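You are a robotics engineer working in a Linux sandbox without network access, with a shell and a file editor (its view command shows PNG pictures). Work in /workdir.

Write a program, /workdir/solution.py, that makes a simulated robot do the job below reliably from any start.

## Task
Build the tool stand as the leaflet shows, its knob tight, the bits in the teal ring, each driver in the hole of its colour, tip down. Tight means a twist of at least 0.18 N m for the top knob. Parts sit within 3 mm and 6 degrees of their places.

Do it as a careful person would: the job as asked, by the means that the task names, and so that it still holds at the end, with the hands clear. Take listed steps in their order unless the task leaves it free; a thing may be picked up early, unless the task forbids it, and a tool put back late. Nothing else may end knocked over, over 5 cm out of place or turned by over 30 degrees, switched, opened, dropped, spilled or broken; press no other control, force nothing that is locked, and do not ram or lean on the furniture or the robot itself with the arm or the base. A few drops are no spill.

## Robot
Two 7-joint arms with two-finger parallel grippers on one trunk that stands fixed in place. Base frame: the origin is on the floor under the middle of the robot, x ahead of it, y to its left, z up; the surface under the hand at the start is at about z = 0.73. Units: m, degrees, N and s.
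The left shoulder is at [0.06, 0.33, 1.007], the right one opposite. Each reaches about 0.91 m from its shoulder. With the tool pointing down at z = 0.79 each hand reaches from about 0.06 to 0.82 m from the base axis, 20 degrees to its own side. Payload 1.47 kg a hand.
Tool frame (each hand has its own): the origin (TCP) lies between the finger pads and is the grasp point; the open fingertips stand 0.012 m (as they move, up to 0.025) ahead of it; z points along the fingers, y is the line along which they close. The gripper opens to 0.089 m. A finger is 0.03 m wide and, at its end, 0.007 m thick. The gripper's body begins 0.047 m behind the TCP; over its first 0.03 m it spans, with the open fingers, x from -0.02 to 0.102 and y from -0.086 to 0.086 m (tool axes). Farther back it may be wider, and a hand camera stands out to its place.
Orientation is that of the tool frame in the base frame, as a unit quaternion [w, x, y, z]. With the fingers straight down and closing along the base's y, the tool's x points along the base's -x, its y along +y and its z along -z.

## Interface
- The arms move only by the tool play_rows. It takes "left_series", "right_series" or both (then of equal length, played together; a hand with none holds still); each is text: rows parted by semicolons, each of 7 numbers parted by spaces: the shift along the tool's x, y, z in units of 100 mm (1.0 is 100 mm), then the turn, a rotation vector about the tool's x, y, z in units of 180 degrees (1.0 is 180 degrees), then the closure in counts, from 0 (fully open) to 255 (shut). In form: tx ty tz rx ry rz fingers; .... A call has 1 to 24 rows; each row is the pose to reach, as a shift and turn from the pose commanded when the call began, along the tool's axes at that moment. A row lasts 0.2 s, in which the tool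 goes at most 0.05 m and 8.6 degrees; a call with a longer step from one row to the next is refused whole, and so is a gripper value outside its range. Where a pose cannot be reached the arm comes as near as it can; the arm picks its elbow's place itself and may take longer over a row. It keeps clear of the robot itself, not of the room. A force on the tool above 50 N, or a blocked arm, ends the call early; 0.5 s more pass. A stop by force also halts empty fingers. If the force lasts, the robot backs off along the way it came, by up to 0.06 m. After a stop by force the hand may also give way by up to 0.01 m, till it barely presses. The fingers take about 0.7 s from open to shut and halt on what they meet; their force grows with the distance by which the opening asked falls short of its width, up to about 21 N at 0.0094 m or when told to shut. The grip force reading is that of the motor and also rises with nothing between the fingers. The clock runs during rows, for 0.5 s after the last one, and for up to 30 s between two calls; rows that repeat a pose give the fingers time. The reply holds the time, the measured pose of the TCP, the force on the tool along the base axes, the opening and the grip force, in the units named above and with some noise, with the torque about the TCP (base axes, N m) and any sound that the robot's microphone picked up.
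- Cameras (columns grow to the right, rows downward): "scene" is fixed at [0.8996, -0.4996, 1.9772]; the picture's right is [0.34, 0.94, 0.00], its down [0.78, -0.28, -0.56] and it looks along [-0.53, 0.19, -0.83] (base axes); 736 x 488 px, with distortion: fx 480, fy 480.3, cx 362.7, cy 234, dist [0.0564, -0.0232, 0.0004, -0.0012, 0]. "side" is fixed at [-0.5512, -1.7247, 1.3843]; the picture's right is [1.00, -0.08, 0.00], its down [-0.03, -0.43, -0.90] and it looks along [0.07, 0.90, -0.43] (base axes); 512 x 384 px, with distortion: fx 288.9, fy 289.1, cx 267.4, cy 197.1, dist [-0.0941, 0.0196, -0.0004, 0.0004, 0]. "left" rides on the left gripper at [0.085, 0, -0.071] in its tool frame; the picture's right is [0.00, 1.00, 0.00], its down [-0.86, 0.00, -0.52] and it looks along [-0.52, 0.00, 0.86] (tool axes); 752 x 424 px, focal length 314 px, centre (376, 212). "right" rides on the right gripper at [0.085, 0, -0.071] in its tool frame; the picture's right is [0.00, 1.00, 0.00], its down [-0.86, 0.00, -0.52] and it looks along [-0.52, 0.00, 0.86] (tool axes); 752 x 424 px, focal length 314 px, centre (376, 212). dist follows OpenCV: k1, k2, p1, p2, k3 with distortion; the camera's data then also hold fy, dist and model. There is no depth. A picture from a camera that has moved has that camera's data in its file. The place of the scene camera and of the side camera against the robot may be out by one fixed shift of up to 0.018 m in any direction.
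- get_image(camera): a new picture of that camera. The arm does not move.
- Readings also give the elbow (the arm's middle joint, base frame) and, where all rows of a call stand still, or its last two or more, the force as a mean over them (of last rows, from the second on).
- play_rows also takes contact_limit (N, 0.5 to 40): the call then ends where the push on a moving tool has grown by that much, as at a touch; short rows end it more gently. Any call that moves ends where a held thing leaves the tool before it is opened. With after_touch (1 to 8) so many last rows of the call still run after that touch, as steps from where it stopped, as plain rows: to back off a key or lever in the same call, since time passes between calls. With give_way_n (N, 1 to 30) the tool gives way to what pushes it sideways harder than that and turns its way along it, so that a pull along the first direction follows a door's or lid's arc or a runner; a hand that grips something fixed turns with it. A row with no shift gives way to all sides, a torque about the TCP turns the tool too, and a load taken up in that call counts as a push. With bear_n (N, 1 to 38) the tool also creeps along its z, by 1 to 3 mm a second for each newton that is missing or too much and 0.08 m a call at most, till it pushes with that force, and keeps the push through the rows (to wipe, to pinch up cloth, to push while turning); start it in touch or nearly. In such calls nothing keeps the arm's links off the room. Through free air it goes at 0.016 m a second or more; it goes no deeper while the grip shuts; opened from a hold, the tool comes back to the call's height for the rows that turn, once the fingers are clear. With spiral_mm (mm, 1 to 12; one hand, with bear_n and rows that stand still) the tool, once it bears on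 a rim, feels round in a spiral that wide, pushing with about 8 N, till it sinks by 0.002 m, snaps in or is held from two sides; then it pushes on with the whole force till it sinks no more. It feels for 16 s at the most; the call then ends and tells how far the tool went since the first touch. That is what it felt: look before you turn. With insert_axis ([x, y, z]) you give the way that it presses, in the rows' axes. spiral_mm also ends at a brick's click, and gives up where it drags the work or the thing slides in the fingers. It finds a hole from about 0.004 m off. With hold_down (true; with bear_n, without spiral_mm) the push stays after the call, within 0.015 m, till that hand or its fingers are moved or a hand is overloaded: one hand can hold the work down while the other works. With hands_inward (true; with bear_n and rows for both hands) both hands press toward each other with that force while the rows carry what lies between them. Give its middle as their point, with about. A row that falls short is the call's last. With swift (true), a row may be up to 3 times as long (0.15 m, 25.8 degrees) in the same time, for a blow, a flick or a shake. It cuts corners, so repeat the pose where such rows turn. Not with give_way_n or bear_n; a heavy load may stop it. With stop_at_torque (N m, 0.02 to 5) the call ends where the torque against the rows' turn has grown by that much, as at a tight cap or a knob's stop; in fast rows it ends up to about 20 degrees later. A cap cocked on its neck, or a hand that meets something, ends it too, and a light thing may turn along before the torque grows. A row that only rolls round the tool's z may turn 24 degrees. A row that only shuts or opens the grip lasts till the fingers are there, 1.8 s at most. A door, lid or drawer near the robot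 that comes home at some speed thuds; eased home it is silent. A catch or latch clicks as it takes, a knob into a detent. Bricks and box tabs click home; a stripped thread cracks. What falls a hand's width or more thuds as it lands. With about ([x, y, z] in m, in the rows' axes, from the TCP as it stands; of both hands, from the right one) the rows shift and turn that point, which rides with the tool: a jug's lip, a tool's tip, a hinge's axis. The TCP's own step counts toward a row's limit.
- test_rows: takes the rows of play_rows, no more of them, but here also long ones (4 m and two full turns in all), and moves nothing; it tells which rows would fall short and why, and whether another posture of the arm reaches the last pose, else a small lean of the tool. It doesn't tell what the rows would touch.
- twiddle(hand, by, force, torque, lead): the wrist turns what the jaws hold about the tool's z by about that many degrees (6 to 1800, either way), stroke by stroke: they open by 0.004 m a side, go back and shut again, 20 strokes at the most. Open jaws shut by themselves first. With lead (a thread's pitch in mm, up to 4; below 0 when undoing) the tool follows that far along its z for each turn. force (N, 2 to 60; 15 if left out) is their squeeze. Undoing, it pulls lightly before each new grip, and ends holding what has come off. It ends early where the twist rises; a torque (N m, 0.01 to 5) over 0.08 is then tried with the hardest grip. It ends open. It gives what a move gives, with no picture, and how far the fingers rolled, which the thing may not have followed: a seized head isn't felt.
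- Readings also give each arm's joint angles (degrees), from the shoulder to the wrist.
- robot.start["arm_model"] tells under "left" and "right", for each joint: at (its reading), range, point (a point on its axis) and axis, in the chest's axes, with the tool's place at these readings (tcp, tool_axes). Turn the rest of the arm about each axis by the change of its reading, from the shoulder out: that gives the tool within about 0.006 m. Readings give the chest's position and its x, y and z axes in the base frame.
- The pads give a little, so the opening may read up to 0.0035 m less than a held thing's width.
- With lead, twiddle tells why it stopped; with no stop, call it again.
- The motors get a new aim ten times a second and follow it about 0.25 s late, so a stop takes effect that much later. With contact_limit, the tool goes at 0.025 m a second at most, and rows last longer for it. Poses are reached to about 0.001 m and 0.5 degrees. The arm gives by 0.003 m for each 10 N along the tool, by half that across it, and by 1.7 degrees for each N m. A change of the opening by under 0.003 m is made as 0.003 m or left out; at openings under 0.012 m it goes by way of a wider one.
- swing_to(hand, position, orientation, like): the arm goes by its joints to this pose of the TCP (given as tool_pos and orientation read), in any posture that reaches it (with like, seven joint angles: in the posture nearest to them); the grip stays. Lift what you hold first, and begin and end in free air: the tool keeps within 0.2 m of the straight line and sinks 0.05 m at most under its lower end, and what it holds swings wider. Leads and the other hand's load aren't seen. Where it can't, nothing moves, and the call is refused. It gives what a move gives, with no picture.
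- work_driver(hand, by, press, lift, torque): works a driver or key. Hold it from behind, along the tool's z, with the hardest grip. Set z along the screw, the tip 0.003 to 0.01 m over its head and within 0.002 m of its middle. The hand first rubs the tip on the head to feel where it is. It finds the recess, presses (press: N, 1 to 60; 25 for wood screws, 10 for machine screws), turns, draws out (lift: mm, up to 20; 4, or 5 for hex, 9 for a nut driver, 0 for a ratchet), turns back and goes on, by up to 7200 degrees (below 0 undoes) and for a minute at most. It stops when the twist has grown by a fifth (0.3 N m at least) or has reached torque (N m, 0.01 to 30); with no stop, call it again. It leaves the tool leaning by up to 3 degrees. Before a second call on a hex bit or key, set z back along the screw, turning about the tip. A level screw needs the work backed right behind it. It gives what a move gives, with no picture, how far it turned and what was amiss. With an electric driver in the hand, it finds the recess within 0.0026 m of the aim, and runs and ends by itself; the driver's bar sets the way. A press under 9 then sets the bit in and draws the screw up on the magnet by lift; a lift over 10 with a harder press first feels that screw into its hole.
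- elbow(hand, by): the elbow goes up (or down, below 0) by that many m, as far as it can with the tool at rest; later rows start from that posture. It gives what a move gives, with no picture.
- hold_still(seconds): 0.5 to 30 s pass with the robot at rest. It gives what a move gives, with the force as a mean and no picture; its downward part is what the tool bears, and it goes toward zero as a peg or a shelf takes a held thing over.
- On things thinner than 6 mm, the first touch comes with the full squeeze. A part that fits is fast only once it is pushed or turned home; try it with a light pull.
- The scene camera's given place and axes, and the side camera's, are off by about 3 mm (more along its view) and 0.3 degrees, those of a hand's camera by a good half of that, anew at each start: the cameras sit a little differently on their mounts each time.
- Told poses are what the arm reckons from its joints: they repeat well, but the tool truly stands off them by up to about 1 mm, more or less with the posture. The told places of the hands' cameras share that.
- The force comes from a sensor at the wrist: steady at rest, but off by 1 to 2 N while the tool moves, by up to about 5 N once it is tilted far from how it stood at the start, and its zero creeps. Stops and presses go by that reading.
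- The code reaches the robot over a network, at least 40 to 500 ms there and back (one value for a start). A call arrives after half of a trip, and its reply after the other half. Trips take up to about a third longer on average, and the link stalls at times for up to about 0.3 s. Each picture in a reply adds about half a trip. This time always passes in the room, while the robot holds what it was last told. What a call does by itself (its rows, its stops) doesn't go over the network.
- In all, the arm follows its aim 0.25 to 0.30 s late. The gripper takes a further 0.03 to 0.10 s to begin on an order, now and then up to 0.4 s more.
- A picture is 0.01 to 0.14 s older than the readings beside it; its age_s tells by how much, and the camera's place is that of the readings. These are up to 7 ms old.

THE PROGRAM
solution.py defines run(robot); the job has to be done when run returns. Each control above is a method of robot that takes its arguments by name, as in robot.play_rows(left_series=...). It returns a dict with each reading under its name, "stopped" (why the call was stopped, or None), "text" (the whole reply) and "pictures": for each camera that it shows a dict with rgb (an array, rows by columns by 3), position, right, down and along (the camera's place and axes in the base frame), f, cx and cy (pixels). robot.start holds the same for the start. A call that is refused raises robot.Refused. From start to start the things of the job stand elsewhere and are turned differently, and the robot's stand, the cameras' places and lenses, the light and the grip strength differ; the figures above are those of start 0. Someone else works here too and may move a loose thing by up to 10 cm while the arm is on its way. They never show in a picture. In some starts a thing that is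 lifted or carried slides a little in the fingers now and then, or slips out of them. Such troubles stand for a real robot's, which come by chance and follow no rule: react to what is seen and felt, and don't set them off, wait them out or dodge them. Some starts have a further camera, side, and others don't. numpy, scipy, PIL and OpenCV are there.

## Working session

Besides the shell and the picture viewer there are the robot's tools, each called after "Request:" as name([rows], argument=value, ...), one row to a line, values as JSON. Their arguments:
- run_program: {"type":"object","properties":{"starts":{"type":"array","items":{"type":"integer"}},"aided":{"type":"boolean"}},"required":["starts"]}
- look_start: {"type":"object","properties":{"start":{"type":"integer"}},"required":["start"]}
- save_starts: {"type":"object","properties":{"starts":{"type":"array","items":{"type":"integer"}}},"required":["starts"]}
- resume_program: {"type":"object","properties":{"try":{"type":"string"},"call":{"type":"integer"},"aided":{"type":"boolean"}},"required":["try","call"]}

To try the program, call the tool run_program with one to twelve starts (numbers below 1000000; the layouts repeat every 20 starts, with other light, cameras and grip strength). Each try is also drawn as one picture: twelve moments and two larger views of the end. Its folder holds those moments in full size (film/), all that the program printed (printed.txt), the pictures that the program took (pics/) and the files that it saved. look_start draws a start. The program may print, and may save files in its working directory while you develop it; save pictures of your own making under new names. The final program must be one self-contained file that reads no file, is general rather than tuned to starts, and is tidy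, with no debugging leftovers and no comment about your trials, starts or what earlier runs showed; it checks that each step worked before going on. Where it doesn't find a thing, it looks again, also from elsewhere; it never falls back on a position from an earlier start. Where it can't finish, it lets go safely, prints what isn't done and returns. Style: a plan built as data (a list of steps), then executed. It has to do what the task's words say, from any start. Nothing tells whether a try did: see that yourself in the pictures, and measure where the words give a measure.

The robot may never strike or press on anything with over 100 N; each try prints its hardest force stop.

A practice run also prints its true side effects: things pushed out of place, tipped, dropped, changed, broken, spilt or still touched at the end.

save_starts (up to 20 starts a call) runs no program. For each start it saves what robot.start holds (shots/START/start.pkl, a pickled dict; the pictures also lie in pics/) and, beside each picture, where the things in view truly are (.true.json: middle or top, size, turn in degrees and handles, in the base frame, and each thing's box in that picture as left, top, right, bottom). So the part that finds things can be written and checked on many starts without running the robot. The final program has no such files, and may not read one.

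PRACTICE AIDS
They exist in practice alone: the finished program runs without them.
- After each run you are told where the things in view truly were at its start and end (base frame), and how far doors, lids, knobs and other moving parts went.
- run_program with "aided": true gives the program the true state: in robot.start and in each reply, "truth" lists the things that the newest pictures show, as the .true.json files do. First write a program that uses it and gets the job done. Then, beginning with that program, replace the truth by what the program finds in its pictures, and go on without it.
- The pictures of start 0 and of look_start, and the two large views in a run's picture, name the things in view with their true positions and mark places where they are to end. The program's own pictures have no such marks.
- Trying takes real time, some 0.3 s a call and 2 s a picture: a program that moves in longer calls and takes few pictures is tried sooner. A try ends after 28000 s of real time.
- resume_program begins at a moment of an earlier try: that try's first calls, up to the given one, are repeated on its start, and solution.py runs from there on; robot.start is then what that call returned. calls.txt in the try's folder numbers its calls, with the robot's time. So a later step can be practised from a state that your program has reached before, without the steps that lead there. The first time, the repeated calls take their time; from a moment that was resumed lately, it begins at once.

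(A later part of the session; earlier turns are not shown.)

```bash
cd /workdir && cat src/a_geometry.py src/b_parts.py
```

```text
import itertools
from dataclasses import dataclass, field
from functools import cached_property, lru_cache, partial

import cv2
import numpy as np
from scipy.optimize import linear_sum_assignment
from scipy.spatial.transform import Rotation

MM = 0.001
X, Y, Z = np.eye(3)
TABLE = 0.73


# ---------------------------------------------------------------- frames

def shift(x=0.0, y=0.0, z=0.0):
    frame = np.eye(4)
    frame[:3, 3] = x, y, z
    return frame


def turn(axis, degrees):
    frame = np.eye(4)
    frame[:3, :3] = cv2.Rodrigues(np.asarray(axis, float) * np.radians(degrees))[0]
    return frame


def inverse(frame):
    return cv2.invert(frame)[1]


def carry(frame, points):
    return np.asarray(points, float) @ frame[:3, :3].T + frame[:3, 3]


def nudged(frame, step):
    """The frame after a shift and a rotation vector (radians), both along its own axes."""
    change = shift(*step[:3])
    change[:3, :3] = cv2.Rodrigues(step[3:])[0]
    return frame @ change


def step_between(a, b):
    """The nudge that takes frame a to frame b."""
    change = inverse(a) @ b
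    return np.concatenate([change[:3, 3], cv2.Rodrigues(change[:3, :3])[0][:, 0]])


def yaw_of(frame):
    return np.degrees(np.arctan2(frame[1, 0] - frame[0, 1], frame[0, 0] + frame[1, 1]))


def lean_of(frame):
    return np.degrees(np.arccos(np.clip(frame[2, 2], -1, 1)))


def wrapped(degrees, period=360):
    return (degrees + period / 2) % period - period / 2


def raised(pose, by):
    return shift(z=by) @ pose


def distance_between(a, b):
    return np.linalg.norm((a - b)[:3, 3])


def polar(radius, degrees):
    return radius * np.stack([np.cos(np.radians(degrees)), np.sin(np.radians(degrees))], -1)


def grid(middle, xs, ys, spacing):
    """Places on the table, within these ranges round a middle."""
    x, y = np.meshgrid(np.arange(*xs, spacing) + middle[0], np.arange(*ys, spacing) + middle[1])
    return np.c_[x.ravel(), y.ravel(), np.full(x.size, TABLE)]


def unit(vectors):
    return vectors / (np.linalg.norm(vectors, axis=-1, keepdims=True) + 1e-12)


# ---------------------------------------------------------------- shapes

class Shape:
    """Convex solids, and the edges that a camera sees of them. Lengths are given in mm.

    An edge's sign is +1 where it is known to be darker on the inside, else 0.
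    """

    def __init__(self):
        self.solids, self.corners, self.rods, self.marks = [], [], [], []
        self.edges, self.spots = np.zeros((0, 8)), np.zeros((0, 3))
        self.turning = False

    def _add(self, points, tangents, sign):
        rows = np.c_[points * MM, unit(tangents), np.tile([sign, self.turning], (len(points), 1))]
        self.edges = np.r_[self.edges, rows]
        return self

    def begin_turning(self):
        """The edges added from here on tell how a round thing is turned."""
        self.turning = True
        return self

    def patch(self, radius, z, at=(0, 0)):
        """Spots that have the thing's own colour."""
        self.spots = np.r_[self.spots, np.c_[polar(radius, np.arange(0, 360, 30)) + at, np.full(12, z)] * MM]
        return self

    def line(self, a, b, sign=0, spacing=2.5):
        a, b = np.array(a, float), np.array(b, float)
        count = int(np.clip(np.linalg.norm(b - a) / spacing, 3, 30))
        points = a + np.outer((np.arange(count) + 1) / (count + 1), b - a)
        return self._add(points, np.tile(b - a, (count, 1)), sign)

    def loop(self, outline, z, sign=0, spacing=2.5):
        for a, b in zip(outline, np.roll(outline, -1, 0)):
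            self.line((*a, z), (*b, z), sign, spacing)
        return self

    def circle(self, radius, z, at=(0, 0), sign=0):
        count = min(12 + 12 * int(radius / 6.8), 72)
        angles = np.arange(count) * 360 / count
        return self._add(np.c_[polar(radius, angles) + at, np.full(count, z)],
                         np.c_[polar(1, angles + 90), np.zeros(count)], sign)

    def mark(self, radius, z, at):
        """A round hole, screw or ring of paint in an otherwise plain face."""
        self.marks.append(np.array([*at, z, radius]) * MM)
        return self

    def block(self, outline, bottom, top):
        """A solid prism without edges; its outline runs anticlockwise."""
        outline = np.array(outline, float)
        sides = unit(np.roll(outline, -1, 0) - outline)
        normals = np.c_[sides[:, 1], -sides[:, 0], np.zeros(len(sides))]
        offsets = np.r_[np.sum(normals[:, :2] * outline, 1), top, -bottom] * MM
        self.solids.append((np.r_[normals, [Z, -Z]], offsets))
        self.corners.append(np.array([(*corner, z) for corner in outline for z in (bottom, top)]) * MM)
        return self

    def prism(self, outline, bottom, top):
        for corner in outline:
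            self.line((*corner, bottom), (*corner, top))
        return self.block(outline, bottom, top).loop(outline, bottom).loop(outline, top)

    def rod(self, radius, bottom, top, at=(0, 0)):
        """A solid cylinder with its two side contours."""
        self.rods.append(np.array([*at, radius, bottom, top]) * MM)
        return self.block(polar(radius, np.arange(0, 360, 18)) + at, bottom, top)

    def cylinder(self, radius, bottom, top, at=(0, 0)):
        return self.rod(radius, bottom, top, at).circle(radius, bottom, at).circle(radius, top, at)

    @cached_property
    def points(self):
        """Points in and on the solids, for checking that there is room for the shape."""
        points = []
        for corners in self.corners:
            bottom, top, middle = corners[0::2], corners[1::2], corners.mean(0) * (1, 1, 0)
            for share in np.linspace(0, 1, 2 + int((top - bottom)[0, 2] / 0.008)):
                layer = bottom + share * (top - bottom)
                points += [middle + (layer - middle) * (scale, scale, 1) for scale in (1, 0.7, 0.35)]
        return np.concatenate(points)

    def seen_from(self, eye):
        """All edge points for an eye at this place, as rows of point, tangent, sign and turning mark."""
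        rows = [self.edges]
        for x, y, radius, bottom, top in self.rods:
            distance = np.hypot(eye[0] - x, eye[1] - y)
            if distance < 1.5 * radius:
                continue
            toward = np.degrees(np.arctan2(eye[1] - y, eye[0] - x))
            count = int(np.clip((top - bottom) / (1.5 * MM), 1, 30))
            heights = bottom + (top - bottom) * (np.arange(count) + 0.5) / count
            for side in (-1, 1):
                spot = polar(radius, toward + side * np.degrees(np.arccos(radius / distance))) + (x, y)
                rows.append(np.c_[np.tile(spot, (count, 1)), heights, np.tile([0, 0, 1, 0, 0], (count, 1))])
        return np.concatenate(rows)

    @cached_property
    def spheres(self):
        """A middle and a radius round each solid."""
        return np.reshape([(*corners.mean(0), np.linalg.norm(corners - corners.mean(0), axis=1).max())
                           for corners in self.corners], (-1, 4))

    def hides(self, eye, points, skin=0.35 * MM):
        hidden, middles = np.zeros(len(points), bool), self.spheres[:, :3] - eye
        near = np.sum(middles ** 2, 1) - (unit(points - eye) @ middles.T) ** 2 < self.spheres[:, 3] ** 2
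        for k in np.flatnonzero(near.any(0)):
            (normals, offsets), some = self.solids[k], np.flatnonzero(near[:, k] & ~hidden)
            height = normals @ points[some].T - offsets[:, None] + skin
            rate = normals @ (eye - points[some]).T
            crossing = -height / np.where(rate == 0, 1e-12, rate)
            enters = np.where(rate < 0, crossing, 0).max(0)
            hidden[some] = np.maximum(enters, 0) < np.minimum(np.where(rate >= 0, crossing, 1).min(0), 1)
        return hidden


def rectangle(x0, x1, y0, y1):
    return [(x0, y0), (x1, y0), (x1, y1), (x0, y1)]


@dataclass(eq=False)
class Body:
    shape: Shape
    pose: np.ndarray = None

    def hides(self, eye, points):
        local = inverse(self.pose)
        return self.shape.hides(carry(local, eye), carry(local, points))


class Group:
    """Bodies that keep their places in a common frame; it can be fitted like one shape."""

    def __init__(self, bodies, frame):
        self.members = [Body(body.shape, inverse(frame) @ body.pose) for body in bodies]

    def seen_from(self, eye):
        rows = []
        for member in self.members:
            edges = member.shape.seen_from(carry(inverse(member.pose), eye))
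            rows.append(np.c_[carry(member.pose, edges[:, :3]), edges[:, 3:6] @ member.pose[:3, :3].T, edges[:, 6:]])
        return np.concatenate(rows)

    def hides(self, eye, points):
        return np.any([member.hides(eye, points) for member in self.members], 0)


# ---------------------------------------------------------------- the hand

DOWN = turn(Y, 180)
CAMERA_MOUNT = shift(0.0851, 0, -0.0705) @ turn(Y, -31.14) @ turn(Z, 90)
PIXEL_ORIGIN = -0.5
FULL_OPENING = 0.0888


def tool_at(place, heading=0.0, tilt=0.0):
    return shift(*place) @ turn(Z, heading) @ turn(Y, tilt) @ DOWN


def heading_of(tool):
    """How far a tool is turned about the vertical; at 0 its camera is on the robot's side."""
    return np.degrees(np.arctan2(-tool[0, 1], tool[1, 1]))


def slant_of(tool):
    """How far a tool is from pointing straight down."""
    return 180 - lean_of(tool)


def fingertip(opening):
    """How far the fingertips stand ahead of the TCP; they swing on links 55 mm long."""
    return np.sqrt(0.055 ** 2 - (opening / 2 - 0.010) ** 2) - 0.03


def finger_boxes(opening):
    """Pads, ribs and links as x0, x1, y0, y1, z0, z1 in mm along the tool's axes."""
    gap, tip = opening / 2 / MM, fingertip(opening) / MM
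    boxes = [(-15.5, 15.5, gap, gap + 7, tip - 40, tip), (-8, 8, gap, gap + 14, tip - 40, tip - 10.5),
             (-19, 19, gap + 2, gap + 22, tip - 62, tip - 36.5), (-12, 12, gap + 2, 0.71 * gap + 55, tip - 92, tip - 53.5)]
    return boxes + [(x0, x1, -y1, -y0, z0, z1) for x0, x1, y0, y1, z0, z1 in boxes]


def finger_shape(opening):
    """The fingers as they block the view, a little oversize."""
    shape = Shape()
    for x0, x1, y0, y1, z0, z1 in finger_boxes(opening):
        shape.block(rectangle(x0 - 2, x1 + 2, y0 - 1, y1 + 1), z0, z1)
    return shape


def open_finger_outline():
    shape = Shape()
    for side in (-1, 1):
        inner, outer = side * 44.4, side * 51.05
        shape.line((-14.7, inner, -17), (-14.7, inner, 10), spacing=1.5)
        shape.line((-14, inner, 11.15), (14, inner, 11.15), spacing=1.5)
        shape.line((15.9, outer, 1), (15.9, outer, 11), spacing=1)
        shape.line((15.9, side * 46.4, 9.7), (15.9, outer, 9.7), spacing=1)
    return shape


def hand_boxes(opening):
    """The fingers, the gripper's body, the box on its side, the wrist, the camera and its bracket."""
    return finger_boxes(opening) + [(-24, 28, -53, 53, -80, -46), (-56, -30, -17, 17, -117, -78), (-37, 38, -50, 50, -200, -80),
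                                    (73, 103, -15, 15, -97, -60), (103, 111, -15, 15, -88, -68), (36, 85, -7, 7, -125, -85)]


@lru_cache
def hand_points(opening):
    """Points all over the hand, in the tool's frame."""
    points = []
    for box in hand_boxes(opening):
        spacing = 5 if box[5] > 0 else 8 if box[5] > -40 else 11
        axes = [np.linspace(a, b, 1 + int(np.ceil((b - a) / spacing))) for a, b in zip(box[::2], box[1::2])]
        lattice = np.stack(np.meshgrid(*axes), -1).reshape(-1, 3)
        points.append(lattice[np.any((lattice == box[::2]) | (lattice == box[1::2]), 1)])
    return np.concatenate(points) * MM


def distance_from_hand(opening, points):
    """How near these points of the tool's frame come to the hand."""
    boxes = np.array(hand_boxes(opening))[:, None] * MM
    outside = np.maximum(np.maximum(boxes[..., ::2] - points, points - boxes[..., 1::2]), 0)
    return np.linalg.norm(outside, axis=-1).min()


# ---------------------------------------------------------------- the kit (mm)

KEYWAY = [(-6.05, -10.1), (6.05, -6.0), (6.05, 6.0), (-6.05, 10.1)]
POST = [(-5.85, -9.8), (5.85, -5.9), (5.85, 5.9), (-5.85, 9.8)]
BASE_TOP, STUD_TOP = 17.5, 127.5
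DRIVER_HOLES = polar(53, np.arange(0, 360, 45))
BIT_HOLES = polar(31, np.arange(0, 360, 60))
RACK_BITS = [(0, 25 * (k - 2.5)) for k in range(6)]
RACK_DRIVERS = [(x, 36 * (k - 1.5)) for x in (79, 115) for k in range(4)]
RACK_FLOOR, BIT_SEAT, DRIVER_SEAT = 4, 4, -53.6
KNOB_THREAD, KNOB_PITCH, KNOB_TORQUE = 5.9, 1.0, 0.26
LEAFLET_SLOPE = 60


def base_shape():
    shape = Shape().rod(58, 0, 14).circle(58, 0).circle(58, 14.3).circle(55, BASE_TOP).rod(55, 14, BASE_TOP)
    shape.prism(POST, BASE_TOP, 106.7).rod(3.7, 116, STUD_TOP).circle(3.1, STUD_TOP)
    return shape.block(0.75 * np.array(POST), 106.7, 116).patch(35, BASE_TOP)


def rack_shape():
    shape = Shape().prism(rectangle(61, 133, -72, 72), RACK_FLOOR, 52).prism(rectangle(-13, 13, -72, 72), 0, 11.8)
    shape.block(rectangle(-13, 133, -72, 72), 0, RACK_FLOOR)
    for y in (-72, 72):
        shape.line((13, y, RACK_FLOOR), (61, y, RACK_FLOOR))
    for place in RACK_BITS:
        shape.circle(3.3, 11.8, place).mark(3.3, 11.8, place)
    for place in RACK_DRIVERS:
        shape.mark(6, 52, place)
    for y in (-54, 54):
        shape.mark(3, RACK_FLOOR, (37, y))
    return shape.patch(18, RACK_FLOOR, (37, 0))


def leaflet_shape():
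    """The lowest row of the leaflet's pictures; x runs up the sheet."""
    shape = Shape().loop(rectangle(10, 98, -200, 0), 0, spacing=8).loop(rectangle(10, 98, 0, 200), 0, spacing=8)
    for radius in (7.5, 20.5, 34):
        shape.circle(radius, 0, (50, -101))
    return shape.patch(12, 0, (50, -101))


def disc_shape(radius, thickness, height):
    shape = Shape().rod(radius, 0, thickness - 0.5).circle(radius, 0).circle(radius, thickness)
    return shape.cylinder(15.5, thickness, height).patch(0.65 * radius, thickness)


def well_disc_shape():
    shape = disc_shape(63.8, 8.8, 27.8).begin_turning().loop(KEYWAY, 27.8, sign=1, spacing=1.5)
    for place in DRIVER_HOLES:
        shape.circle(3.0, 8.4, place, sign=1).mark(3.2, 8.8, place)
    return shape


def colour_disc_shape():
    shape = disc_shape(63.5, 6, 21.8).begin_turning().loop(KEYWAY, 21.8, sign=1, spacing=1.5)
    for place in DRIVER_HOLES:
        shape.circle(9.8, 6, place).circle(6.4, 6, place).mark(9.8, 6, place)
    return shape


def bit_ring_shape():
    shape = disc_shape(38.7, 10, 21.8).begin_turning().loop(KEYWAY, 21.8, sign=1, spacing=1.5)
    for place in BIT_HOLES:
        shape.circle(2.35, 9.6, place, sign=1).mark(2.8, 10, place)
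    return shape


def spacer_shape():
    return Shape().cylinder(15.9, 0, 29.8).circle(11.4, 29.8, sign=1).patch(13.7, 29.8)


def knob_shape():
    return Shape().cylinder(15, 0, 2.6).rod(8, 2.6, 9.6).cylinder(12.8, 9.6, 21.6).patch(7, 21.6).patch(11, 12)


def bit_shape():
    return Shape().cylinder(2.15, 0, 18).rod(1.4, 18, 25).rod(1.0, 25, 28)


def driver_shape():
    shape = Shape().rod(1.35, 3, 25).rod(2.6, 26.5, 29).rod(3.6, 30.5, 33).rod(4.4, 37, 111).cylinder(5.9, 111, 122)
    return shape.patch(4.4, 85)


@dataclass(frozen=True)
class Grip:
    """A way to hold a part where it is this wide: the point of its axis at this height lies between the pads, this far
    off their middle and this deep behind their tips; the tool is tilted against the axis and rolled by so many degrees."""
    width: float
    height: float
    tilt: float = 0
    offset: float = 0
    depth: float = 0
    cost: float = 0
    roll: float = 0

    def grasp(self, about):
        """The tool's pose in the part's frame, when it is turned so far about the part's axis."""
        on_axis = tool_at((0, 0, self.height * MM), about, self.tilt) @ turn(Z, self.roll)
        return on_axis @ shift(-self.offset * MM, 0, self.depth * MM - fingertip(self.width * MM))

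    @property
    def gape(self):
        """The opening with which the fingers come to the part."""
        return min((self.width + (8 if self.width < 15 else 18)) * MM, FULL_OPENING)

    @property
    def release(self):
        return min((self.width + 8) * MM, FULL_OPENING)

    def hand(self, opening):
        """Points all over the hand, both shut on the part and at this opening."""
        return np.r_[hand_points(self.width * MM), hand_points(opening)]


def from_above(width, reach, tilts=(0, -15), offsets=(0,)):
    """Grips in which the fingers come down over a part's top, their lowest corner to this height."""
    return [Grip(width, reach + (15.5 + np.sign(tilt) * offset) * abs(np.sin(np.radians(tilt))), tilt, offset,
                 cost=abs(tilt) / 10 + (offset / 9) ** 2) for tilt in tilts for offset in offsets]


def from_aside(width, heights, depths, leans):
    """Grips across a lying rod, square on with the pads' tips or aslant with their lower corner."""
    return [Grip(width, height, side * (90 + lean), -side * np.sign(lean) * (15.5 - depth), depth, abs(lean) / 10 + 4 / depth)
            for height in heights for depth in depths for lean in leans for side in (-1, 1)]


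def aslant(width, height, tilts):
    """Grips in which a stout part can be turned over by a right angle between two touches of the table."""
    return [Grip(width, height, side * tilt, offset, 4, 1) for tilt in tilts for side in (-1, 1) for offset in (-4, 0, 4)]


def by_the_ends(length):
    """Grips with a pad on either end of a short rod."""
    return [Grip(length, length / 2, 90, offset, depth, 6 / depth, 90)
            for offset, depth in ((0, 1.5), (13, 1.5), (-13, 1.5), (14.2, 1.1), (-14.2, 1.1))]


@dataclass(frozen=True, eq=False)
class Kind:
    """A kind of part. Its frame has the origin in the middle of its foot and z along its axis.

    It is put in place with one of its grips, the tool at most slant degrees off its axis; odd grips only pick it up.
    leans are the angles at which it stays on a table. A rod is found by the stout stretch of its axis.
    """
    shape: Shape
    colour: tuple
    height: float
    radius: float
    grips: list = ()
    odd_grips: list = ()
    leans: tuple = (0, 180)
    keyed: bool = False
    slant: float = 35
    stout: tuple = None
    shoulders: tuple = None

    @property
    def is_rod(self):
        return self.stout is not None


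ANY_WAY = (0, 90, -90, 180)
BASE = Kind(base_shape(), (0.1, 0.12, -0.85), STUD_TOP, 58)
RACK = Kind(rack_shape(), (0.09, 0.15, -0.7), 52, 100)
LEAFLET = Kind(leaflet_shape(), (-0.65, 0.26, -0.3), 0, 200)
WELL_DISC = Kind(well_disc_shape(), (0.09, 0.13, -0.8), 28, 64, from_above(32, 11, [-27]), from_above(32, 11), keyed=True)
COLOUR_DISC = Kind(colour_disc_shape(), (0.1, 0.11, 0.14), 22, 64, from_above(32, 8.5), keyed=True)
BIT_RING = Kind(bit_ring_shape(), (-0.65, 0.26, 0.0), 22, 39, from_above(32, 12),
                [Grip(77.5, 8, 180), Grip(77.5, 4, 160, 0, 2), Grip(77.5, 4, -160, 0, 2)], keyed=True)
SPACER = Kind(spacer_shape(), (0.1, 0.06, 0.4), 30, 16, from_above(32, 16), aslant(32, 22, (30, 40, 50, 60)), ANY_WAY)
KNOB = Kind(knob_shape(), (0.4, -1.0, -0.1), 22, 15, from_above(26, 6.5, [0]),
            aslant(26, 18, (30, 38, 52, 60)) + aslant(30, 3, (120, 130, 140, 150)), ANY_WAY, slant=8)
BIT = Kind(bit_shape(), None, 28, 2.3, from_above(4.5, 11, [0], (-5, 5, -9, 9, -13, 13)),
           from_aside(4.5, (-8, 9, 26), (1.5, 3), [0]) + from_aside(4.5, (4, 14), (1.1, 2.5), (-45, -25, 25, 45))
           + from_above(4.5, 3, (0, -20, 20), (-13, 13)) + by_the_ends(28), (90, -90, 0), stout=(0, 25), shoulders=(0, 18, 28))
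DRIVER = Kind(driver_shape(), None, 122, 5.2, from_above(11.5, 101.5, (0, -15, 15, -30)),
              from_aside(9, (54, 66, 78, 92), (3.5, 7), [0]) + from_aside(9, (46, 60, 74, 88), (2.5, 6), (-40, -20, 20, 40))
              + from_aside(11.5, [120], (3.5, 7), [0]) + from_aside(11.5, [116], (2.5, 6), (-40, -20, 20, 40))
              + from_above(11.5, 101.5, (30, -45, 45)), (90, -90), stout=(30, 111), shoulders=(36, 111, 122))

PALETTE = {"red": (1.3, 0.1, -1.3), "orange": (0.75, -0.8, -0.5), "yellow": (0.25, -1.3, -0.1),
           "green": (-0.85, -0.55, -0.2), "blue": (-0.42, 0.77, -0.8), "purple": (0.68, 0.9, -1.2),
           "white": (0.08, 0.07, 0.1), "black": (0.1, 0.05, -1.2)}
```

```bash
cd /workdir && cat src/h_plan.py
```

```text
# ---------------------------------------------------------------- the steps

def survey(bench, step):
    if bench.base.pose is None or bench.rack.pose is None:
        find_fixtures(bench)
    find_leaflet(bench)
    find_loose(bench)


def is_in_place(bench, part, seat):
    """Finds the part if it is lost; it may have fallen into its seat."""
    if part.state == "lost":
        find_again(bench, part)
        if distance_between(part.pose, seat.pose(bench)) < 2.5 * MM and lean_of(part.pose) < 5:
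            part.pose, part.state = seat.pose(bench), "placed"
    return part.state == "placed"


def stack(bench, step):
    part = bench.parts[step.part]
    if not is_in_place(bench, part, step.seat):
        check_placed(bench, insert(bench, part, step.seat, "placed"), part, step.seat)


def screw_on(bench, step):
    """The knob meets its thread some way above its seat, and is tight only if it has run all the way down."""
    part, seat = bench.parts[step.part], step.seat
    arm, seated = bring(bench, part, seat)
    if lower(arm, seated, seat.depth) > KNOB_THREAD + 1.3:
        feel_round(arm, 3)
    if not (arm.still_holds and abs(gap_over(arm, seated) - KNOB_THREAD) < 3):
        raise withdraw(bench, arm, seated, seat, "did not meet its thread")
    if not (any(twist(bench, arm, 1800) for _ in range(6)) and abs(gap_over(arm, seated)) < seat.slack):
        for _ in range(3):
            twist(bench, arm, -1800)
        arm.open_to(0)
        raise withdraw(bench, arm, seated, seat, "did not come tight on its seat")
    let_go(arm, "placed")
    part.pose = seat.pose(bench)
    bench.track_stand([bench.look(arm)])


def read_hole_colours(bench, step):
    disc = bench.parts["colour disc"]
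    rings = [carry(disc.pose, np.c_[polar(8.1, np.arange(0, 360, 15)) + hole, np.full(24, 6)] * MM) for hole in DRIVER_HOLES]
    place = disc.pose[:3, 3]
    bench.hole_colours = bench.read_colours([lambda picture, ring=ring: ring for ring in rings],
                                            bench.views_of(place, 0.12, bench.nearest_arms(place)))


def handle_spots(driver, picture):
    """Points of a driver's handle that face the camera."""
    axis = carry(driver.pose, np.outer(np.arange(66, 108, 2), Z) * MM)
    return axis + 4.6 * MM * unit((picture.eye - axis) * (1, 1, 0))


def read_driver_colours(bench, step):
    drivers = [part for part in bench.parts.values() if part.kind is DRIVER]

    def pictures():
        place = np.mean([driver.pose[:3, 3] for driver in drivers], 0) + 0.08 * Z
        for picture in bench.views_of(place - 0.05 * X, 0.12, bench.nearest_arms(place), (15, 50, 100)):
            bench.track_rack(picture)
            yield picture

    for driver, name in zip(drivers, bench.read_colours([partial(handle_spots, driver) for driver in drivers], pictures())):
        driver.colour = name


def note_bench(bench, step):
    record_bench(bench, step.part)


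def fit_bit(bench, step):
    part = bench.parts[step.part]
    if not is_in_place(bench, part, step.seat):
        insert(bench, part, step.seat, "placed")


def fit_driver(bench, step):
    """A driver is put in the stand only straight from the rack, which sets it true in the fingers."""
    part = next(part for part in bench.parts.values() if part.colour == bench.hole_colours[step.part])
    if not is_in_place(bench, part, step.seat):
        if part.state != "racked":
            insert(bench, part, Seat("rack", tuple(part.slot[:3, 3] / MM), 48, 20), "racked")
        insert(bench, part, step.seat, "placed")


def inspect(bench, step):
    rods = [part for part in bench.in_state("placed") if part.kind.is_rod]
    tops = np.array([carry(rod.pose, (0, 0, 0.7 * rod.kind.height * MM)) + 5 * MM * way for rod in rods for way in (X, -X, Y, -Y)])
    pictures = list(bench.visit(bench.choose_views(tops, [tops.mean(0)], 4, bench.airspace(), bench.bodies())).values())
    bench.track_stand(pictures)
    log("INSPECT", [picture.number for picture in pictures])
    for rod in rods:
        found = best_rod([Outlines(picture, rod.kind, bench.bodies(rod)) for picture in pictures], in_hole(rod.kind, rod.pose), [])
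        log("   ", rod.name, round(found.support, 2), round(lean_of(found.pose)))


# ---------------------------------------------------------------- the plan

TRIES, ROUNDS = 6, 3


@dataclass(frozen=True, eq=False)
class Step:
    """The steps that follow can go on without one that may wait."""
    text: str
    action: callable
    part: object = None
    seat: Seat = None
    may_wait: bool = False


def on_post(height):
    return Seat("base", (0, 0, BASE_TOP + height), STUD_TOP - BASE_TOP - height)


PLAN = [
    Step("find the parts", survey),
    Step("put the well disc on the post", stack, "well disc", on_post(0)),
    Step("put the spacer tube on the post", stack, "spacer tube", on_post(28)),
    Step("put the colour disc on the post", stack, "colour disc", on_post(58)),
    Step("read the colours of the holes", read_hole_colours),
    Step("put the teal ring on the post", stack, "teal ring", on_post(80)),
    Step("screw the knob tight", screw_on, "knob", Seat("teal ring", (0, 0, 22), 8)),
    Step("read the colours of the drivers", read_driver_colours),
    Step("note how the bench looks before the bits", note_bench, BIT),
    *[Step(f"put bit {6 - k} in the teal ring", fit_bit, f"bit {6 - k}",
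           Seat("teal ring", (*BIT_HOLES[hole], BIT_SEAT), 6, 3.2), may_wait=True)
      for k, hole in enumerate((1, 0, 2, 5, 3, 4))],
    Step("note how the bench looks before the drivers", note_bench, DRIVER),
    *[Step(f"put the matching driver in hole {hole + 1}", fit_driver, hole,
           Seat("colour disc", (*DRIVER_HOLES[hole], DRIVER_SEAT), 60), may_wait=True)
      for hole in (1, 2, 0, 3, 7, 4, 6, 5)],
    Step("see that all bits and drivers stand in their holes", inspect, may_wait=True),
]


def recover(bench):
    """Notes what has left a hand, and takes empty hands up from the work."""
    for arm in bench.arms:
        if arm.load is not None and not arm.still_holds:
            part, arm.load = arm.load, None
            part.pose, part.state = arm.pose @ arm.hold, "lost"
        if arm.load is None and not bench.resting(arm):
            bench.back_out(arm)
            arm.move(raised(arm.pose, 0.04), stride=0.01)


def free_hands(bench):
    """Puts down what is still held; where no room is found for it, it is set on whatever is below."""
    for arm in bench.arms:
        try:
            if arm.load is not None:
                put_down(bench, arm)
        except Mishap:
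            arm.move(raised(arm.pose, TABLE - arm.pose[2, 3]), stride=4 * MM, contact_limit=4)
            let_go(arm, "lost")


def attempt(bench, step):
    log("==", step.text)
    log(dump(bench))
    for _ in range(TRIES):
        try:
            step.action(bench, step)
            return True
        except Mishap as mishap:
            print(f"{step.text}: {mishap}")
            recover(bench)
    free_hands(bench)
    return False


def run(robot):
    bench, undone = Bench(robot), list(PLAN)
    for _ in range(ROUNDS):
        for step in list(undone):
            if attempt(bench, step):
                undone.remove(step)
            elif not step.may_wait:
                break
    for arm in bench.arms:
        bench.rest(arm)
    for step in undone:
        print("not done:", step.text)
```

```bash
cd /workdir && cat src/g_skills.py src/e_arm.py
```

```text
# ---------------------------------------------------------------- choosing how to hold a part

STEEPEST = 62


@dataclass(frozen=True)
class Seat:
    """Where a part belongs: a place (mm) on a host, how far above it the part begins to go in, and how near is home."""
    host: str
    place: tuple
    depth: float
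    slack: float = 2.5

    def pose(self, bench):
        return bench.parts[self.host].pose @ shift(*np.array(self.place) * MM)


def hold_of(kind, grip, about):
    """The part's pose in the tool's frame; a round part is taken to be turned as suits the tool."""
    return inverse(grip.grasp(about * kind.keyed))


def ways_to_seat(bench, arm, kind, grip, hold, seat, relief):
    """The costs and turns at which a part so held can go into its seat, the best first."""
    hand, ways = grip.hand(grip.release), []
    for about in ([0] if kind.keyed else range(0, 360, 10)) if slant_of(hold) < kind.slant else []:
        tool = seat.pose(bench) @ turn(Z, about) @ inverse(hold)
        cost = arm.strain(tool) + arm.strain(raised(tool, seat.depth * MM + 0.02))
        if cost < np.inf:
            ways.append((cost + relief.crowding(carry(tool, hand)), about))
    return sorted(way for way in ways if way[0] < np.inf)


def choose_turn(bench, arm, kind, grip, hold, seat, relief, lead=()):
    """The best of the ways to seat a part that the arm can follow after these leading poses, or None."""
    start, wound = (lead[-1], arm.winding(lead[-1])) if lead else (arm.pose, arm.wound)
    points, tried = np.r_[grip.hand(grip.release), carry(hold, kind.shape.points)], []
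    for _, about in ways_to_seat(bench, arm, kind, grip, hold, seat, relief):
        if len(tried) < 6 and all(abs(wrapped(about - other)) > 25 for other in tried):
            tried.append(about)
            tool = seat.pose(bench) @ turn(Z, about) @ inverse(hold)
            over = raised(tool, seat.depth * MM + 0.012)
            if arm.can_follow([*lead, *route(arm, start, over, wound, relief, points), *between(over, tool)]):
                return about
    return None


def ways_to_receive(kind, grip, hold):
    """The costs, grips and turns with which a second hand can take a part so held; only odd grips leave it room."""
    ways, turned = [], heading_of(inverse(hold))
    for taking, about in itertools.product(kind.grips if grip in kind.odd_grips else [], (turned, turned + 180)):
        hand = taking.hand(taking.gape)
        room = min(distance_from_hand(opening, carry(hold @ taking.grasp(about) @ shift(z=-back), hand))
                   for opening in (grip.width * MM, grip.release) for back in (0, 0.02))
        if room > 2 * MM:
            ways.append((taking.cost + 4 * MM / room, taking, about))
    return ways


def lean_to_lay(kind, grip, hold):
    """The first of a part's leans at which it can be put on a table when so held, or None."""
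    for lean in kind.leans:
        tool = turn(Y, lean) @ inverse(hold)
        lowest = carry(turn(Y, lean), kind.shape.points)[:, 2].min()
        if slant_of(tool) <= STEEPEST and carry(tool, grip.hand(grip.release))[:, 2].min() > lowest - 0.5 * MM:
            return lean
    return None


@lru_cache(None)
def detour(kind, grip):
    """The cost of getting from this grip to a better one, by way of the other hand or the table."""
    hold = hold_of(kind, grip, 0)
    if ways_to_receive(kind, grip, hold):
        return 22
    lean = lean_to_lay(kind, grip, hold)
    return np.inf if lean is None else 34 + 4 * kind.leans.index(lean) * (not kind.is_rod)


def way_in(part, grip, tool, relief):
    """From which shift the open fingers can slide on to the part, if possible from above; or None."""
    hand = carry(tool, hand_points(grip.gape))
    up = unit(Z - tool[:3, 1] * tool[2, 1])
    directions = [carry(turn(tool[:3, 1], side * degrees), up) for degrees in range(0, 76, 15) for side in (-1, 1)][1:]
    clear = min(part.points[:, 2].max() - hand[:, 2].min(), 0.025) + 5 * MM
    return relief.way_out(hand, [way for way in directions if way @ tool[:3, 2] < -0.3], clear)


def ways_to_pick(bench, part, seat, relief):
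    """The costs, arms, grips and turns with which a part can be picked up, and whether it can then be seated at once."""
    kind, options, onward = part.kind, [], {}
    for grip, about in itertools.product([*kind.grips, *kind.odd_grips], range(0, 360, 10)):
        tool = part.pose @ grip.grasp(about)
        if slant_of(tool) > STEEPEST or abs(tool[2, 1]) > 0.5:
            continue
        strains = {arm: arm.strain(tool) + arm.strain(raised(tool, 0.06)) + 0.5 * bench.resting(arm) for arm in bench.arms}
        room = relief.crowding(carry(tool, grip.hand(grip.gape))) if min(strains.values()) < np.inf else np.inf
        for arm, strain in strains.items():
            cost = strain + room + grip.cost + 10 * abs(tool[2, 1]) + slant_of(tool) / 30
            if cost < np.inf:
                key = arm, grip, about * kind.keyed
                if key not in onward:
                    onward[key] = ways_to_seat(bench, arm, kind, grip, hold_of(kind, grip, about), seat, relief)
                options += [(cost + seating, arm, grip, about, True) for seating, _ in onward[key][:1]]
                options.append((cost + detour(kind, grip), arm, grip, about, False))
    return sorted((option for option in options if option[0] < np.inf), key=lambda option: option[0])


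def choose_pick(bench, part, seat):
    """The arm, grip, turn and way in with which a part is best picked up on its way to its seat."""
    kind, relief, tried = part.kind, bench.relief(part), []
    for cost, arm, grip, about, direct in ways_to_pick(bench, part, seat, relief):
        if len(tried) > 30 or any((direct, arm, grip.tilt) == other[:3] and abs(wrapped(about - other[3])) < 25 for other in tried):
            continue
        tool = part.pose @ grip.grasp(about)
        way = way_in(part, grip, tool, relief)
        log("option", round(cost, 1), direct, arm.side, about, grip, None if way is None else way / MM)
        if way is not None:
            tried.append((direct, arm, grip.tilt, about))
            bench.make_way(arm)
            lead = bench.way_to(arm, shift(*way) @ tool, grip.gape) + [tool]
            if arm.can_follow(lead) and not (
                    direct and choose_turn(bench, arm, kind, grip, hold_of(kind, grip, about), seat, relief, lead) is None):
                return arm, grip, about, way
    raise lose(part, f"there is no room to grip the {part.name}")


# ---------------------------------------------------------------- taking parts and putting them down

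MEETING_PLACE = (0.37, 0.0, 0.96)


def lose(part, text):
    part.state = "lost"
    part.misses.append(part.middle)
    return Mishap(text)


def close_on(arm, part, grip, about):
    """Shuts the fingers; tells whether they hold the part, and if so notes how."""
    arm.open_to(0)
    log("gripped", arm.opening, arm.force)
    if not max(0.77 * grip.width, grip.width - 4.5) < arm.opening / MM < grip.width + 2:
        return False
    hold, gripped = hold_of(part.kind, grip, about), np.array([0, 0, grip.height * MM])
    hold[:3, 3] += (carry(inverse(arm.pose) @ part.pose, gripped) - carry(hold, gripped)) * (1, 0, 1)
    part.state, arm.load, arm.grip, arm.hold = "held", part, grip, hold
    return True


def look_before_gripping(bench, arm, part):
    """Sees where a part is from just above it; a rod that has fallen is known better from the looks that found it."""
    if part.state == "racked":
        bench.track_rack(bench.look(arm))
    elif not part.kind.is_rod:
        picture = bench.look(arm)
        if not bench.track([part], [picture], RESTING, 0.55):
            raise lose(part, f"the {part.name} is not where it was")
        turned = best_turn(part.shape, part.pose, [picture], bench.bodies(part)) if part.kind.keyed else part.pose
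        if np.degrees(np.linalg.norm(step_between(part.pose, turned)[3:])) > 10:
            part.pose = turned
            raise Mishap(f"the {part.name} is turned another way than it seemed")


def pick(bench, part, arm, grip, about, way):
    hover = raised(shift(*way) @ part.pose @ grip.grasp(about), (7 if part.kind.is_rod else 25) * MM)
    bench.travel(arm, hover, grip.gape)
    look_before_gripping(bench, arm, part)
    target, relief = part.pose @ grip.grasp(about), bench.relief(part)
    grazing = carry(target, hand_points(grip.gape))[:, 2].min() < part.points[:, 2].min() + 1.5 * MM
    poses = between(arm.pose, shift(*way) @ target, stride=4 * MM)
    poses += between(poses[-1], shift(*4 * MM * unit(way)) @ target, stride=4 * MM)
    poses += between(poses[-1], raised(target, -1.2 * MM * grazing), stride=(1 if grazing else 4) * MM)
    if arm.follow(poses, contact_limit=5) and distance_between(arm.pose, target) > 2.5 * MM:
        raise lose(part, f"the fingers met something on their way to the {part.name}")
    if not close_on(arm, part, grip, about):
        wrong_end = part.kind is BIT and MM < arm.opening < grip.width * MM
        arm.open_to(grip.gape)
        if not wrong_end:
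            raise lose(part, f"the fingers missed the {part.name}")
        part.pose, part.state = part.pose @ shift(z=part.kind.height * MM) @ turn(Y, 180), "loose"
        raise Mishap(f"the {part.name} lies the other way round")
    part.misses.clear()
    if part.kind.is_rod and lean_of(part.pose) < 25:
        lift = max(0.02, relief.shortfall(carry(part.pose, [(0, 0, 0)])) + 8 * MM) * part.pose[:3, 2]
    else:
        bench.back_out(arm)
        lift = 0.02 * Z
    arm.move(shift(*lift) @ arm.pose, stride=0.01)
    check_hold(bench, arm)


def check_hold(bench, arm, picture=None):
    """Makes sure that the part is still held, and sees how far it has slid; a rod hardly shows between the pads."""
    part = arm.load
    if not arm.still_holds:
        raise Mishap(f"the {part.name} slipped out of the fingers")
    if not part.kind.is_rod:
        picture, doubt = picture or bench.look(arm), (3, 1, 3, 2, 3, 2) if part.kind.keyed else (3, 0.2, 3, 0.3, 3, 0.01)
        found = fit_about(picture.tool @ shift(z=0.015), [Body(part.shape, picture.tool @ arm.hold)], [picture], doubt)
        if found.support > 0.5:
            arm.hold = inverse(picture.tool) @ found.pose @ picture.tool @ arm.hold


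def meet(bench, giver):
    """Holds the part out where the other hand can take it; returns that hand's grip and turn, or None."""
    taker, options = bench.other(giver), []
    for cost, grip, about in ways_to_receive(giver.load.kind, giver.grip, giver.hold):
        taken = giver.hold @ grip.grasp(about)
        for heading, tilt in itertools.product(range(0, 360, 15), range(-90, 91, 15)):
            given = tool_at(MEETING_PLACE, heading, tilt)
            tools = (giver, given), (taker, given @ taken), (taker, given @ taken @ shift(z=-0.1))
            awkward = sum(arm.strain(tool) + (slant_of(tool) / 45) ** 2 + 4 * arm.sense * tool[1, 2] for arm, tool in tools)
            options.append((cost + awkward, given, given @ taken, grip, about))
    for cost, given, taken, grip, about in sorted(options, key=lambda option: option[0])[:20]:
        log("meeting", round(cost, 1), given[:3, 2], taken[:3, 2], about, grip)
        bench.make_way(giver)
        if cost < np.inf and giver.can_follow(bench.way_to(giver, given)):
            bench.fly(giver, given)
            if taker.can_follow(bench.way_to(taker, taken @ shift(z=-0.1)) + between(taken @ shift(z=-0.1), taken)):
                return grip, about
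    return None


def hand_over(bench, giver, grip, about):
    """The other hand takes the part by its top, so that it can be put in upright."""
    part, taker = giver.load, bench.other(giver)
    check_hold(bench, giver)
    part.pose = giver.pose @ giver.hold
    target = part.pose @ grip.grasp(about)
    bench.fly(taker, target @ shift(z=-0.1), grip.gape)
    taker.move(target @ shift(z=-0.035))
    met = taker.move(target, stride=3 * MM, contact_limit=6) and distance_between(taker.pose, target) > 3 * MM
    if met or not close_on(taker, part, grip, about):
        taker.open_to(grip.gape)
        taker.move(taker.pose @ shift(z=-0.1))
        return put_down(bench, giver)
    giver.load = None
    giver.open_to(giver.grip.release)
    giver.move(giver.pose @ shift(z=-0.015), stride=5 * MM)
    giver.move(giver.pose @ shift(z=-0.08))
    check_hold(bench, taker)


def let_go(arm, state):
    part = arm.load
    part.pose, part.state, arm.load = arm.pose @ arm.hold, state, None
    arm.open_to(arm.grip.release)
    arm.move(raised(arm.pose, 0.045), stride=0.01)


def put_down(bench, arm):
    """Sets the held part on the open mat, a keyed part turned as on the post."""
    check_hold(bench, arm)
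    part, kind, relief = arm.load, arm.load.kind, bench.relief()
    lean, rim = lean_to_lay(kind, arm.grip, arm.hold), max(kind.radius, kind.height / 2) * MM + 0.025
    places = grid(bench.post, *((low + rim, high - rim) for low, high in MAT), 0.02)
    worth = np.minimum(relief.room(places), rim + 0.07) - 0.1 * np.linalg.norm(places - arm.shoulder - 0.3 * X, axis=1)
    points, options = arm.outline(arm.grip.release), []
    for place, heading in itertools.product(places[np.argsort(-worth)[:6]], range(0, 360, 15) if lean is not None else []):
        pose = shift(*place) @ turn(Z, heading) @ turn(Y, lean) @ shift(z=-kind.height / 2 * MM)
        tool = pose @ inverse(arm.hold)
        tool = raised(tool, TABLE + MM - carry(tool, points)[:, 2].min())
        askew = abs(wrapped(heading - yaw_of(bench.base.pose))) * kind.keyed
        options.append((arm.strain(tool) + relief.crowding(carry(tool, points)) + askew / 15, tool))
    bench.make_way(arm)
    for cost, tool in sorted(options, key=lambda option: option[0])[:12]:
        if cost < np.inf and arm.can_follow(bench.way_to(arm, tool)):
            bench.fly(arm, raised(tool, 0.015))
            arm.move(raised(tool, -4 * MM), stride=1.5 * MM, contact_limit=4)
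            return let_go(arm, "lost")
    raise Mishap(f"there is no room to put the {part.name} down")


def take(bench, part, seat):
    """Gets the part into a hand that can seat it; returns that arm and the turn at which it does."""
    for _ in range(8):
        arm = next((arm for arm in bench.arms if arm.load is part), None)
        if arm is None:
            if part.state == "lost":
                find_again(bench, part)
            arm, *choice = choose_pick(bench, part, seat)
            if seat.host == "base":
                bench.measure_stand(arm)
            pick(bench, part, arm, *choice)
        bench.make_way(arm)
        about = choose_turn(bench, arm, part.kind, arm.grip, arm.hold, seat, bench.relief())
        if about is not None:
            return arm, about
        meeting = meet(bench, arm)
        hand_over(bench, arm, *meeting) if meeting else put_down(bench, arm)
    raise Mishap(f"no grip on the {part.name} suits its seat")


# ---------------------------------------------------------------- putting parts in place

def bring(bench, part, seat):
    """Carries the part to just above its seat and looks at both; returns the arm and the tool's pose once it is in."""
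    arm, about = take(bench, part, seat)
    on_seat = turn(Z, about) @ inverse(arm.hold)
    bench.travel(arm, raised(seat.pose(bench) @ on_seat, seat.depth * MM + 0.012))
    picture = bench.look(arm)
    check_hold(bench, arm, picture)
    if seat.host == "rack":
        bench.track_rack(picture)
    elif not part.kind.keyed:
        if not bench.track_stand([picture]):
            bench.measure_stand(bench.other(arm))
            bench.travel(arm, raised(seat.pose(bench) @ on_seat, seat.depth * MM + 0.012))
        elif part.kind.is_rod:
            bench.track([bench.parts[seat.host]], [picture], (0.5, 0.5, 0.3, 0.05, 0.05, 1))
    return arm, seat.pose(bench) @ turn(Z, about) @ inverse(arm.hold)


def gap_over(arm, seated):
    return (arm.pose[2, 3] - seated[2, 3]) / MM


def lower(arm, seated, depth):
    """Lowers the held part until it bears; returns how far (mm) it stays above its seat, below 0 if it met nothing."""
    poses = between(arm.pose, raised(seated, (depth + 3) * MM), stride=3 * MM)
    poses += between(poses[-1], raised(seated, 3 * MM), stride=(1.5 if depth < 20 else 3) * MM)
    poses += between(poses[-1], raised(seated, -7 * MM), stride=1 * MM)
    stop = arm.follow(poses, contact_limit=5)
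    log("lower", bool(stop), (arm.pose[:3, 3] - seated[:3, 3]) / MM, arm.force, arm.torque)
    return gap_over(arm, seated)


def lower_on(arm, seated):
    """A bump on the way stops a part that is free to go on, so it is lowered again as long as it sinks."""
    gap, before = gap_over(arm, seated), np.inf
    while 1.5 < gap < before - 0.7 and arm.still_holds:
        arm.move(raised(arm.pose, -(gap + 7) * MM), stride=(1 if gap < 10 else 2) * MM, contact_limit=6)
        gap, before = gap_over(arm, seated), gap
        log("lower on", (arm.pose[:3, 3] - seated[:3, 3]) / MM, arm.force, arm.torque)
    return gap


def feel_round(arm, width):
    """Feels round for the opening with the held part."""
    arm.follow([arm.pose] * 2, bear_n=8, spiral_mm=width, insert_axis=(-arm.pose[2, :3]).tolist())
    log("spiral", arm.force, arm.torque)


def withdraw(bench, arm, seated, seat, text):
    """Lifts a part off a seat that it did not go into. It is put down so that it is taken anew; a driver goes by the rack."""
    part = arm.load
    arm.move(raised(arm.pose, max(seat.depth - gap_over(arm, seated) + 8, 5) * MM), stride=5 * MM)
    if part.kind is not DRIVER or seat.host == "rack":
        put_down(bench, arm)
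    return Mishap(f"the {part.name} {text}")


def insert(bench, part, seat, state):
    arm, seated = bring(bench, part, seat)
    lower(arm, seated, seat.depth)
    gap = lower_on(arm, seated)
    if gap > seat.slack and arm.still_holds:
        feel_round(arm, 2 if part.kind is DRIVER else 3.5)
        gap = lower_on(arm, seated)
    if not arm.still_holds:
        raise Mishap(f"the {part.name} slipped out of the fingers")
    if not -5.5 < gap < seat.slack:
        raise withdraw(bench, arm, seated, seat, "did not go home")
    let_go(arm, state)
    part.pose = seat.pose(bench)
    return arm


def check_placed(bench, arm, part, seat):
    """Sees that a part of the stand sits on the post, if need be from elsewhere."""
    others = bench.views_of(bench.post, 0.175, bench.nearest_arms(bench.post))
    for picture in itertools.chain([bench.look(arm)], others):
        bench.track_stand([picture])
        seen = bench.track([part], [picture], (1, 1, 2, 0.1, 0.1, 2 if part.kind.keyed else 0.01), 0.45)
        if seen and distance_between(part.pose, seat.pose(bench)) < 3 * MM:
            part.pose = part.pose if part.kind.keyed else seat.pose(bench)
            return
        part.pose = seat.pose(bench)
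    raise lose(part, f"the {part.name} is not seen in its place")


def twist(bench, arm, by):
    """Turns the held knob on its thread; tells whether it has come tight."""
    reply = arm.read(bench.robot.twiddle(hand=arm.side, by=by, force=15, torque=KNOB_TORQUE, lead=np.copysign(KNOB_PITCH, by)))
    log("twist", reply["stopped"])
    return "torque asked" in (reply["stopped"] or "")


# ---------------------------------------------------------------- arms

class Mishap(Exception):
    """A step did not go as planned; it may be tried again."""


def between(start, end, sweep=None, stride=0.04, twist=8.0):
    """Evenly spaced poses from after the start to the end, turning by sweep about the vertical."""
    if sweep is None:
        sweep = wrapped(heading_of(end) - heading_of(start))
    rest = step_between(start, turn(Z, -sweep) @ end)[3:]
    way = end[:3, 3] - start[:3, 3]
    count = int(np.ceil(max(np.linalg.norm(way) / stride, np.hypot(sweep, np.degrees(np.linalg.norm(rest))) / twist, 0.5)))
    poses = []
    for share in np.arange(1, count + 1) / count:
        pose = turn(Z, share * sweep) @ nudged(start, np.r_[0, 0, 0, share * rest])
        pose[:3, 3] = start[:3, 3] + share * way
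        poses.append(pose)
    return poses


class Arm:
    """An arm with its hand. While it has a load, hold is that part's pose in the tool's frame."""

    def __init__(self, robot, side):
        self.robot, self.side = robot, side
        self.sense = 1 if side == "left" else -1
        self.shoulder = np.array([0.06, 0.33 * self.sense, 1.007])
        self.rest_pose = tool_at((0.30, 0.42 * self.sense, 1.04), 55 * self.sense)
        self.closure, self.mount = 0, CAMERA_MOUNT
        self.load, self.grip, self.hold = None, None, None
        self.bias = np.zeros(3)
        self.first_shot = robot.start["pictures"][side]
        self.read(robot.start)

    def read(self, reply):
        w, x, y, z = reply[f"{self.side}_orientation"]
        self.reported = np.array(reply[f"{self.side}_tool_pos"])
        self.pose = shift(*self.reported + self.bias)
        self.pose[:3, :3] = Rotation.from_quat([x, y, z, w]).as_matrix()
        self.opening = reply[f"{self.side}_opening"]
        self.force = np.array(reply[f"{self.side}_wrist_force"])
        self.torque = np.array(reply[f"{self.side}_wrist_torque"])
        self.joints = reply[f"{self.side}_joint angles"]
        return reply

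    def shoot(self):
        return self.robot.get_image(camera=self.side)["pictures"][self.side]

    def look(self):
        picture = Picture(self.shoot(), self.mount, self.opening)
        self.pose = picture.tool
        self.bias += 0.3 * (self.pose[:3, 3] - self.reported - self.bias)
        return picture

    def view_at(self, tool):
        return View(tool, self.first_shot, self.mount, FULL_OPENING)

    def outline(self, *openings):
        """Points all over the hand as it is and at these openings, and over its load, in the tool's frame."""
        points = [hand_points(opening) for opening in (self.opening, *openings)]
        return np.concatenate(points + ([carry(self.hold, self.load.shape.points)] if self.load else []))

    def rows(self, poses):
        steps, before = [], np.zeros(3)
        for pose in poses:
            step = step_between(self.pose, pose)
            twins = step[3:] + np.outer([0, -2 * np.pi, 2 * np.pi], unit(step[3:]))
            before = twins[np.linalg.norm(twins - before, axis=1).argmin()]
            steps.append(np.r_[step[:3], before])
        series = "; ".join(" ".join(f"{value:.6f}" for value in (*step[:3] * 10, *step[3:] / np.pi))
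                           + f" {self.closure}" for step in steps)
        return {f"{self.side}_series": series}

    def follow(self, poses, **options):
        """Plays poses; returns why the arm stopped early, or None."""
        for first in range(0, len(poses), 24):
            batch = poses[first:first + 24]
            reply = self.read(self.robot.play_rows(**self.rows(batch), **options))
            if reply["stopped"]:
                return reply["stopped"]
            if "out of reach" in reply["text"] and distance_between(self.pose, batch[-1]) > 3 * MM:
                return "out of reach"
        return None

    def move(self, *poses, stride=0.04, **options):
        """Goes in straight lines through these poses."""
        legs = [between(a, b, stride=stride) for a, b in zip([self.pose, *poses], poses)]
        return self.follow(sum(legs, []), **options)

    def set_opening(self, opening):
        self.closure = int(np.clip(round(255 * (1 - opening / FULL_OPENING)), 0, 255))

    def open_to(self, opening):
        self.set_opening(opening)
        self.follow([self.pose] * 2)

    @property
    def still_holds(self):
        return self.opening > 0.5 * self.grip.width * MM

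    def swing(self, tool):
        """Goes to a pose high in the air and ends with the elbow up and the wrist at ease."""
        like = [-self.sense * self.bearing(tool), -20, 0, 130, 0, 70, self.winding(tool) - 175]
        orientation = np.roll(Rotation.from_matrix(tool[:3, :3]).as_quat(), 1)
        try:
            self.read(self.robot.swing_to(hand=self.side, position=tool[:3, 3].tolist(),
                                          orientation=orientation.tolist(), like=[float(angle) for angle in like]))
        except self.robot.Refused:
            self.move(tool)

    def can_follow(self, poses):
        picked = [poses[k] for k in np.unique(np.linspace(0, len(poses) - 1, 24).round().astype(int))]
        try:
            return "fall short" not in self.robot.test_rows(**self.rows(picked))["text"]
        except self.robot.Refused:
            return False

    def bearing(self, tool):
        wrist = carry(tool, (0, 0, -0.247)) - self.shoulder
        return np.degrees(np.arctan2(wrist[1], wrist[0]))

    def winding(self, tool, near=175):
        """The wrist's turn at a pose: about 0 to 360 degrees from one of its stops to the other."""
        return near + wrapped(self.sense * (heading_of(tool) - self.bearing(tool)) - near)

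    @property
    def wound(self):
        return self.winding(self.pose, self.joints[6] + 175)

    @property
    def askew(self):
        """How far the shoulder has drifted from the posture with the elbow up, in degrees."""
        return abs(self.joints[0] + self.sense * self.bearing(self.pose))

    def sweep(self, start, end, wound):
        """The turn about the vertical between two poses that keeps the wrist off its stops."""
        return self.sense * (self.winding(end) - wound) + self.bearing(end) - self.bearing(start)

    def strain(self, tool):
        """How awkward a pose is for this arm; infinite where it is out of reach."""
        toward = self.shoulder - carry(tool, (0, 0, -0.247))
        span = np.linalg.norm(toward - 0.076 * unit(toward - tool[:3, 2] * (toward @ tool[:3, 2])))
        if not 0.15 < span < 0.644:
            return np.inf
        wound = self.winding(tool)
        if not 6 < wound < 335:
            return np.inf
        return (max(0, span - 0.59) / 0.025) ** 2 + (max(0, 0.25 - span) / 0.04) ** 2 \
            + (max(0, 25 - wound) / 20) ** 2 + max(0, wound - 60) / 200 + (max(0, -self.sense * tool[1, 3]) / 0.14) ** 2
```

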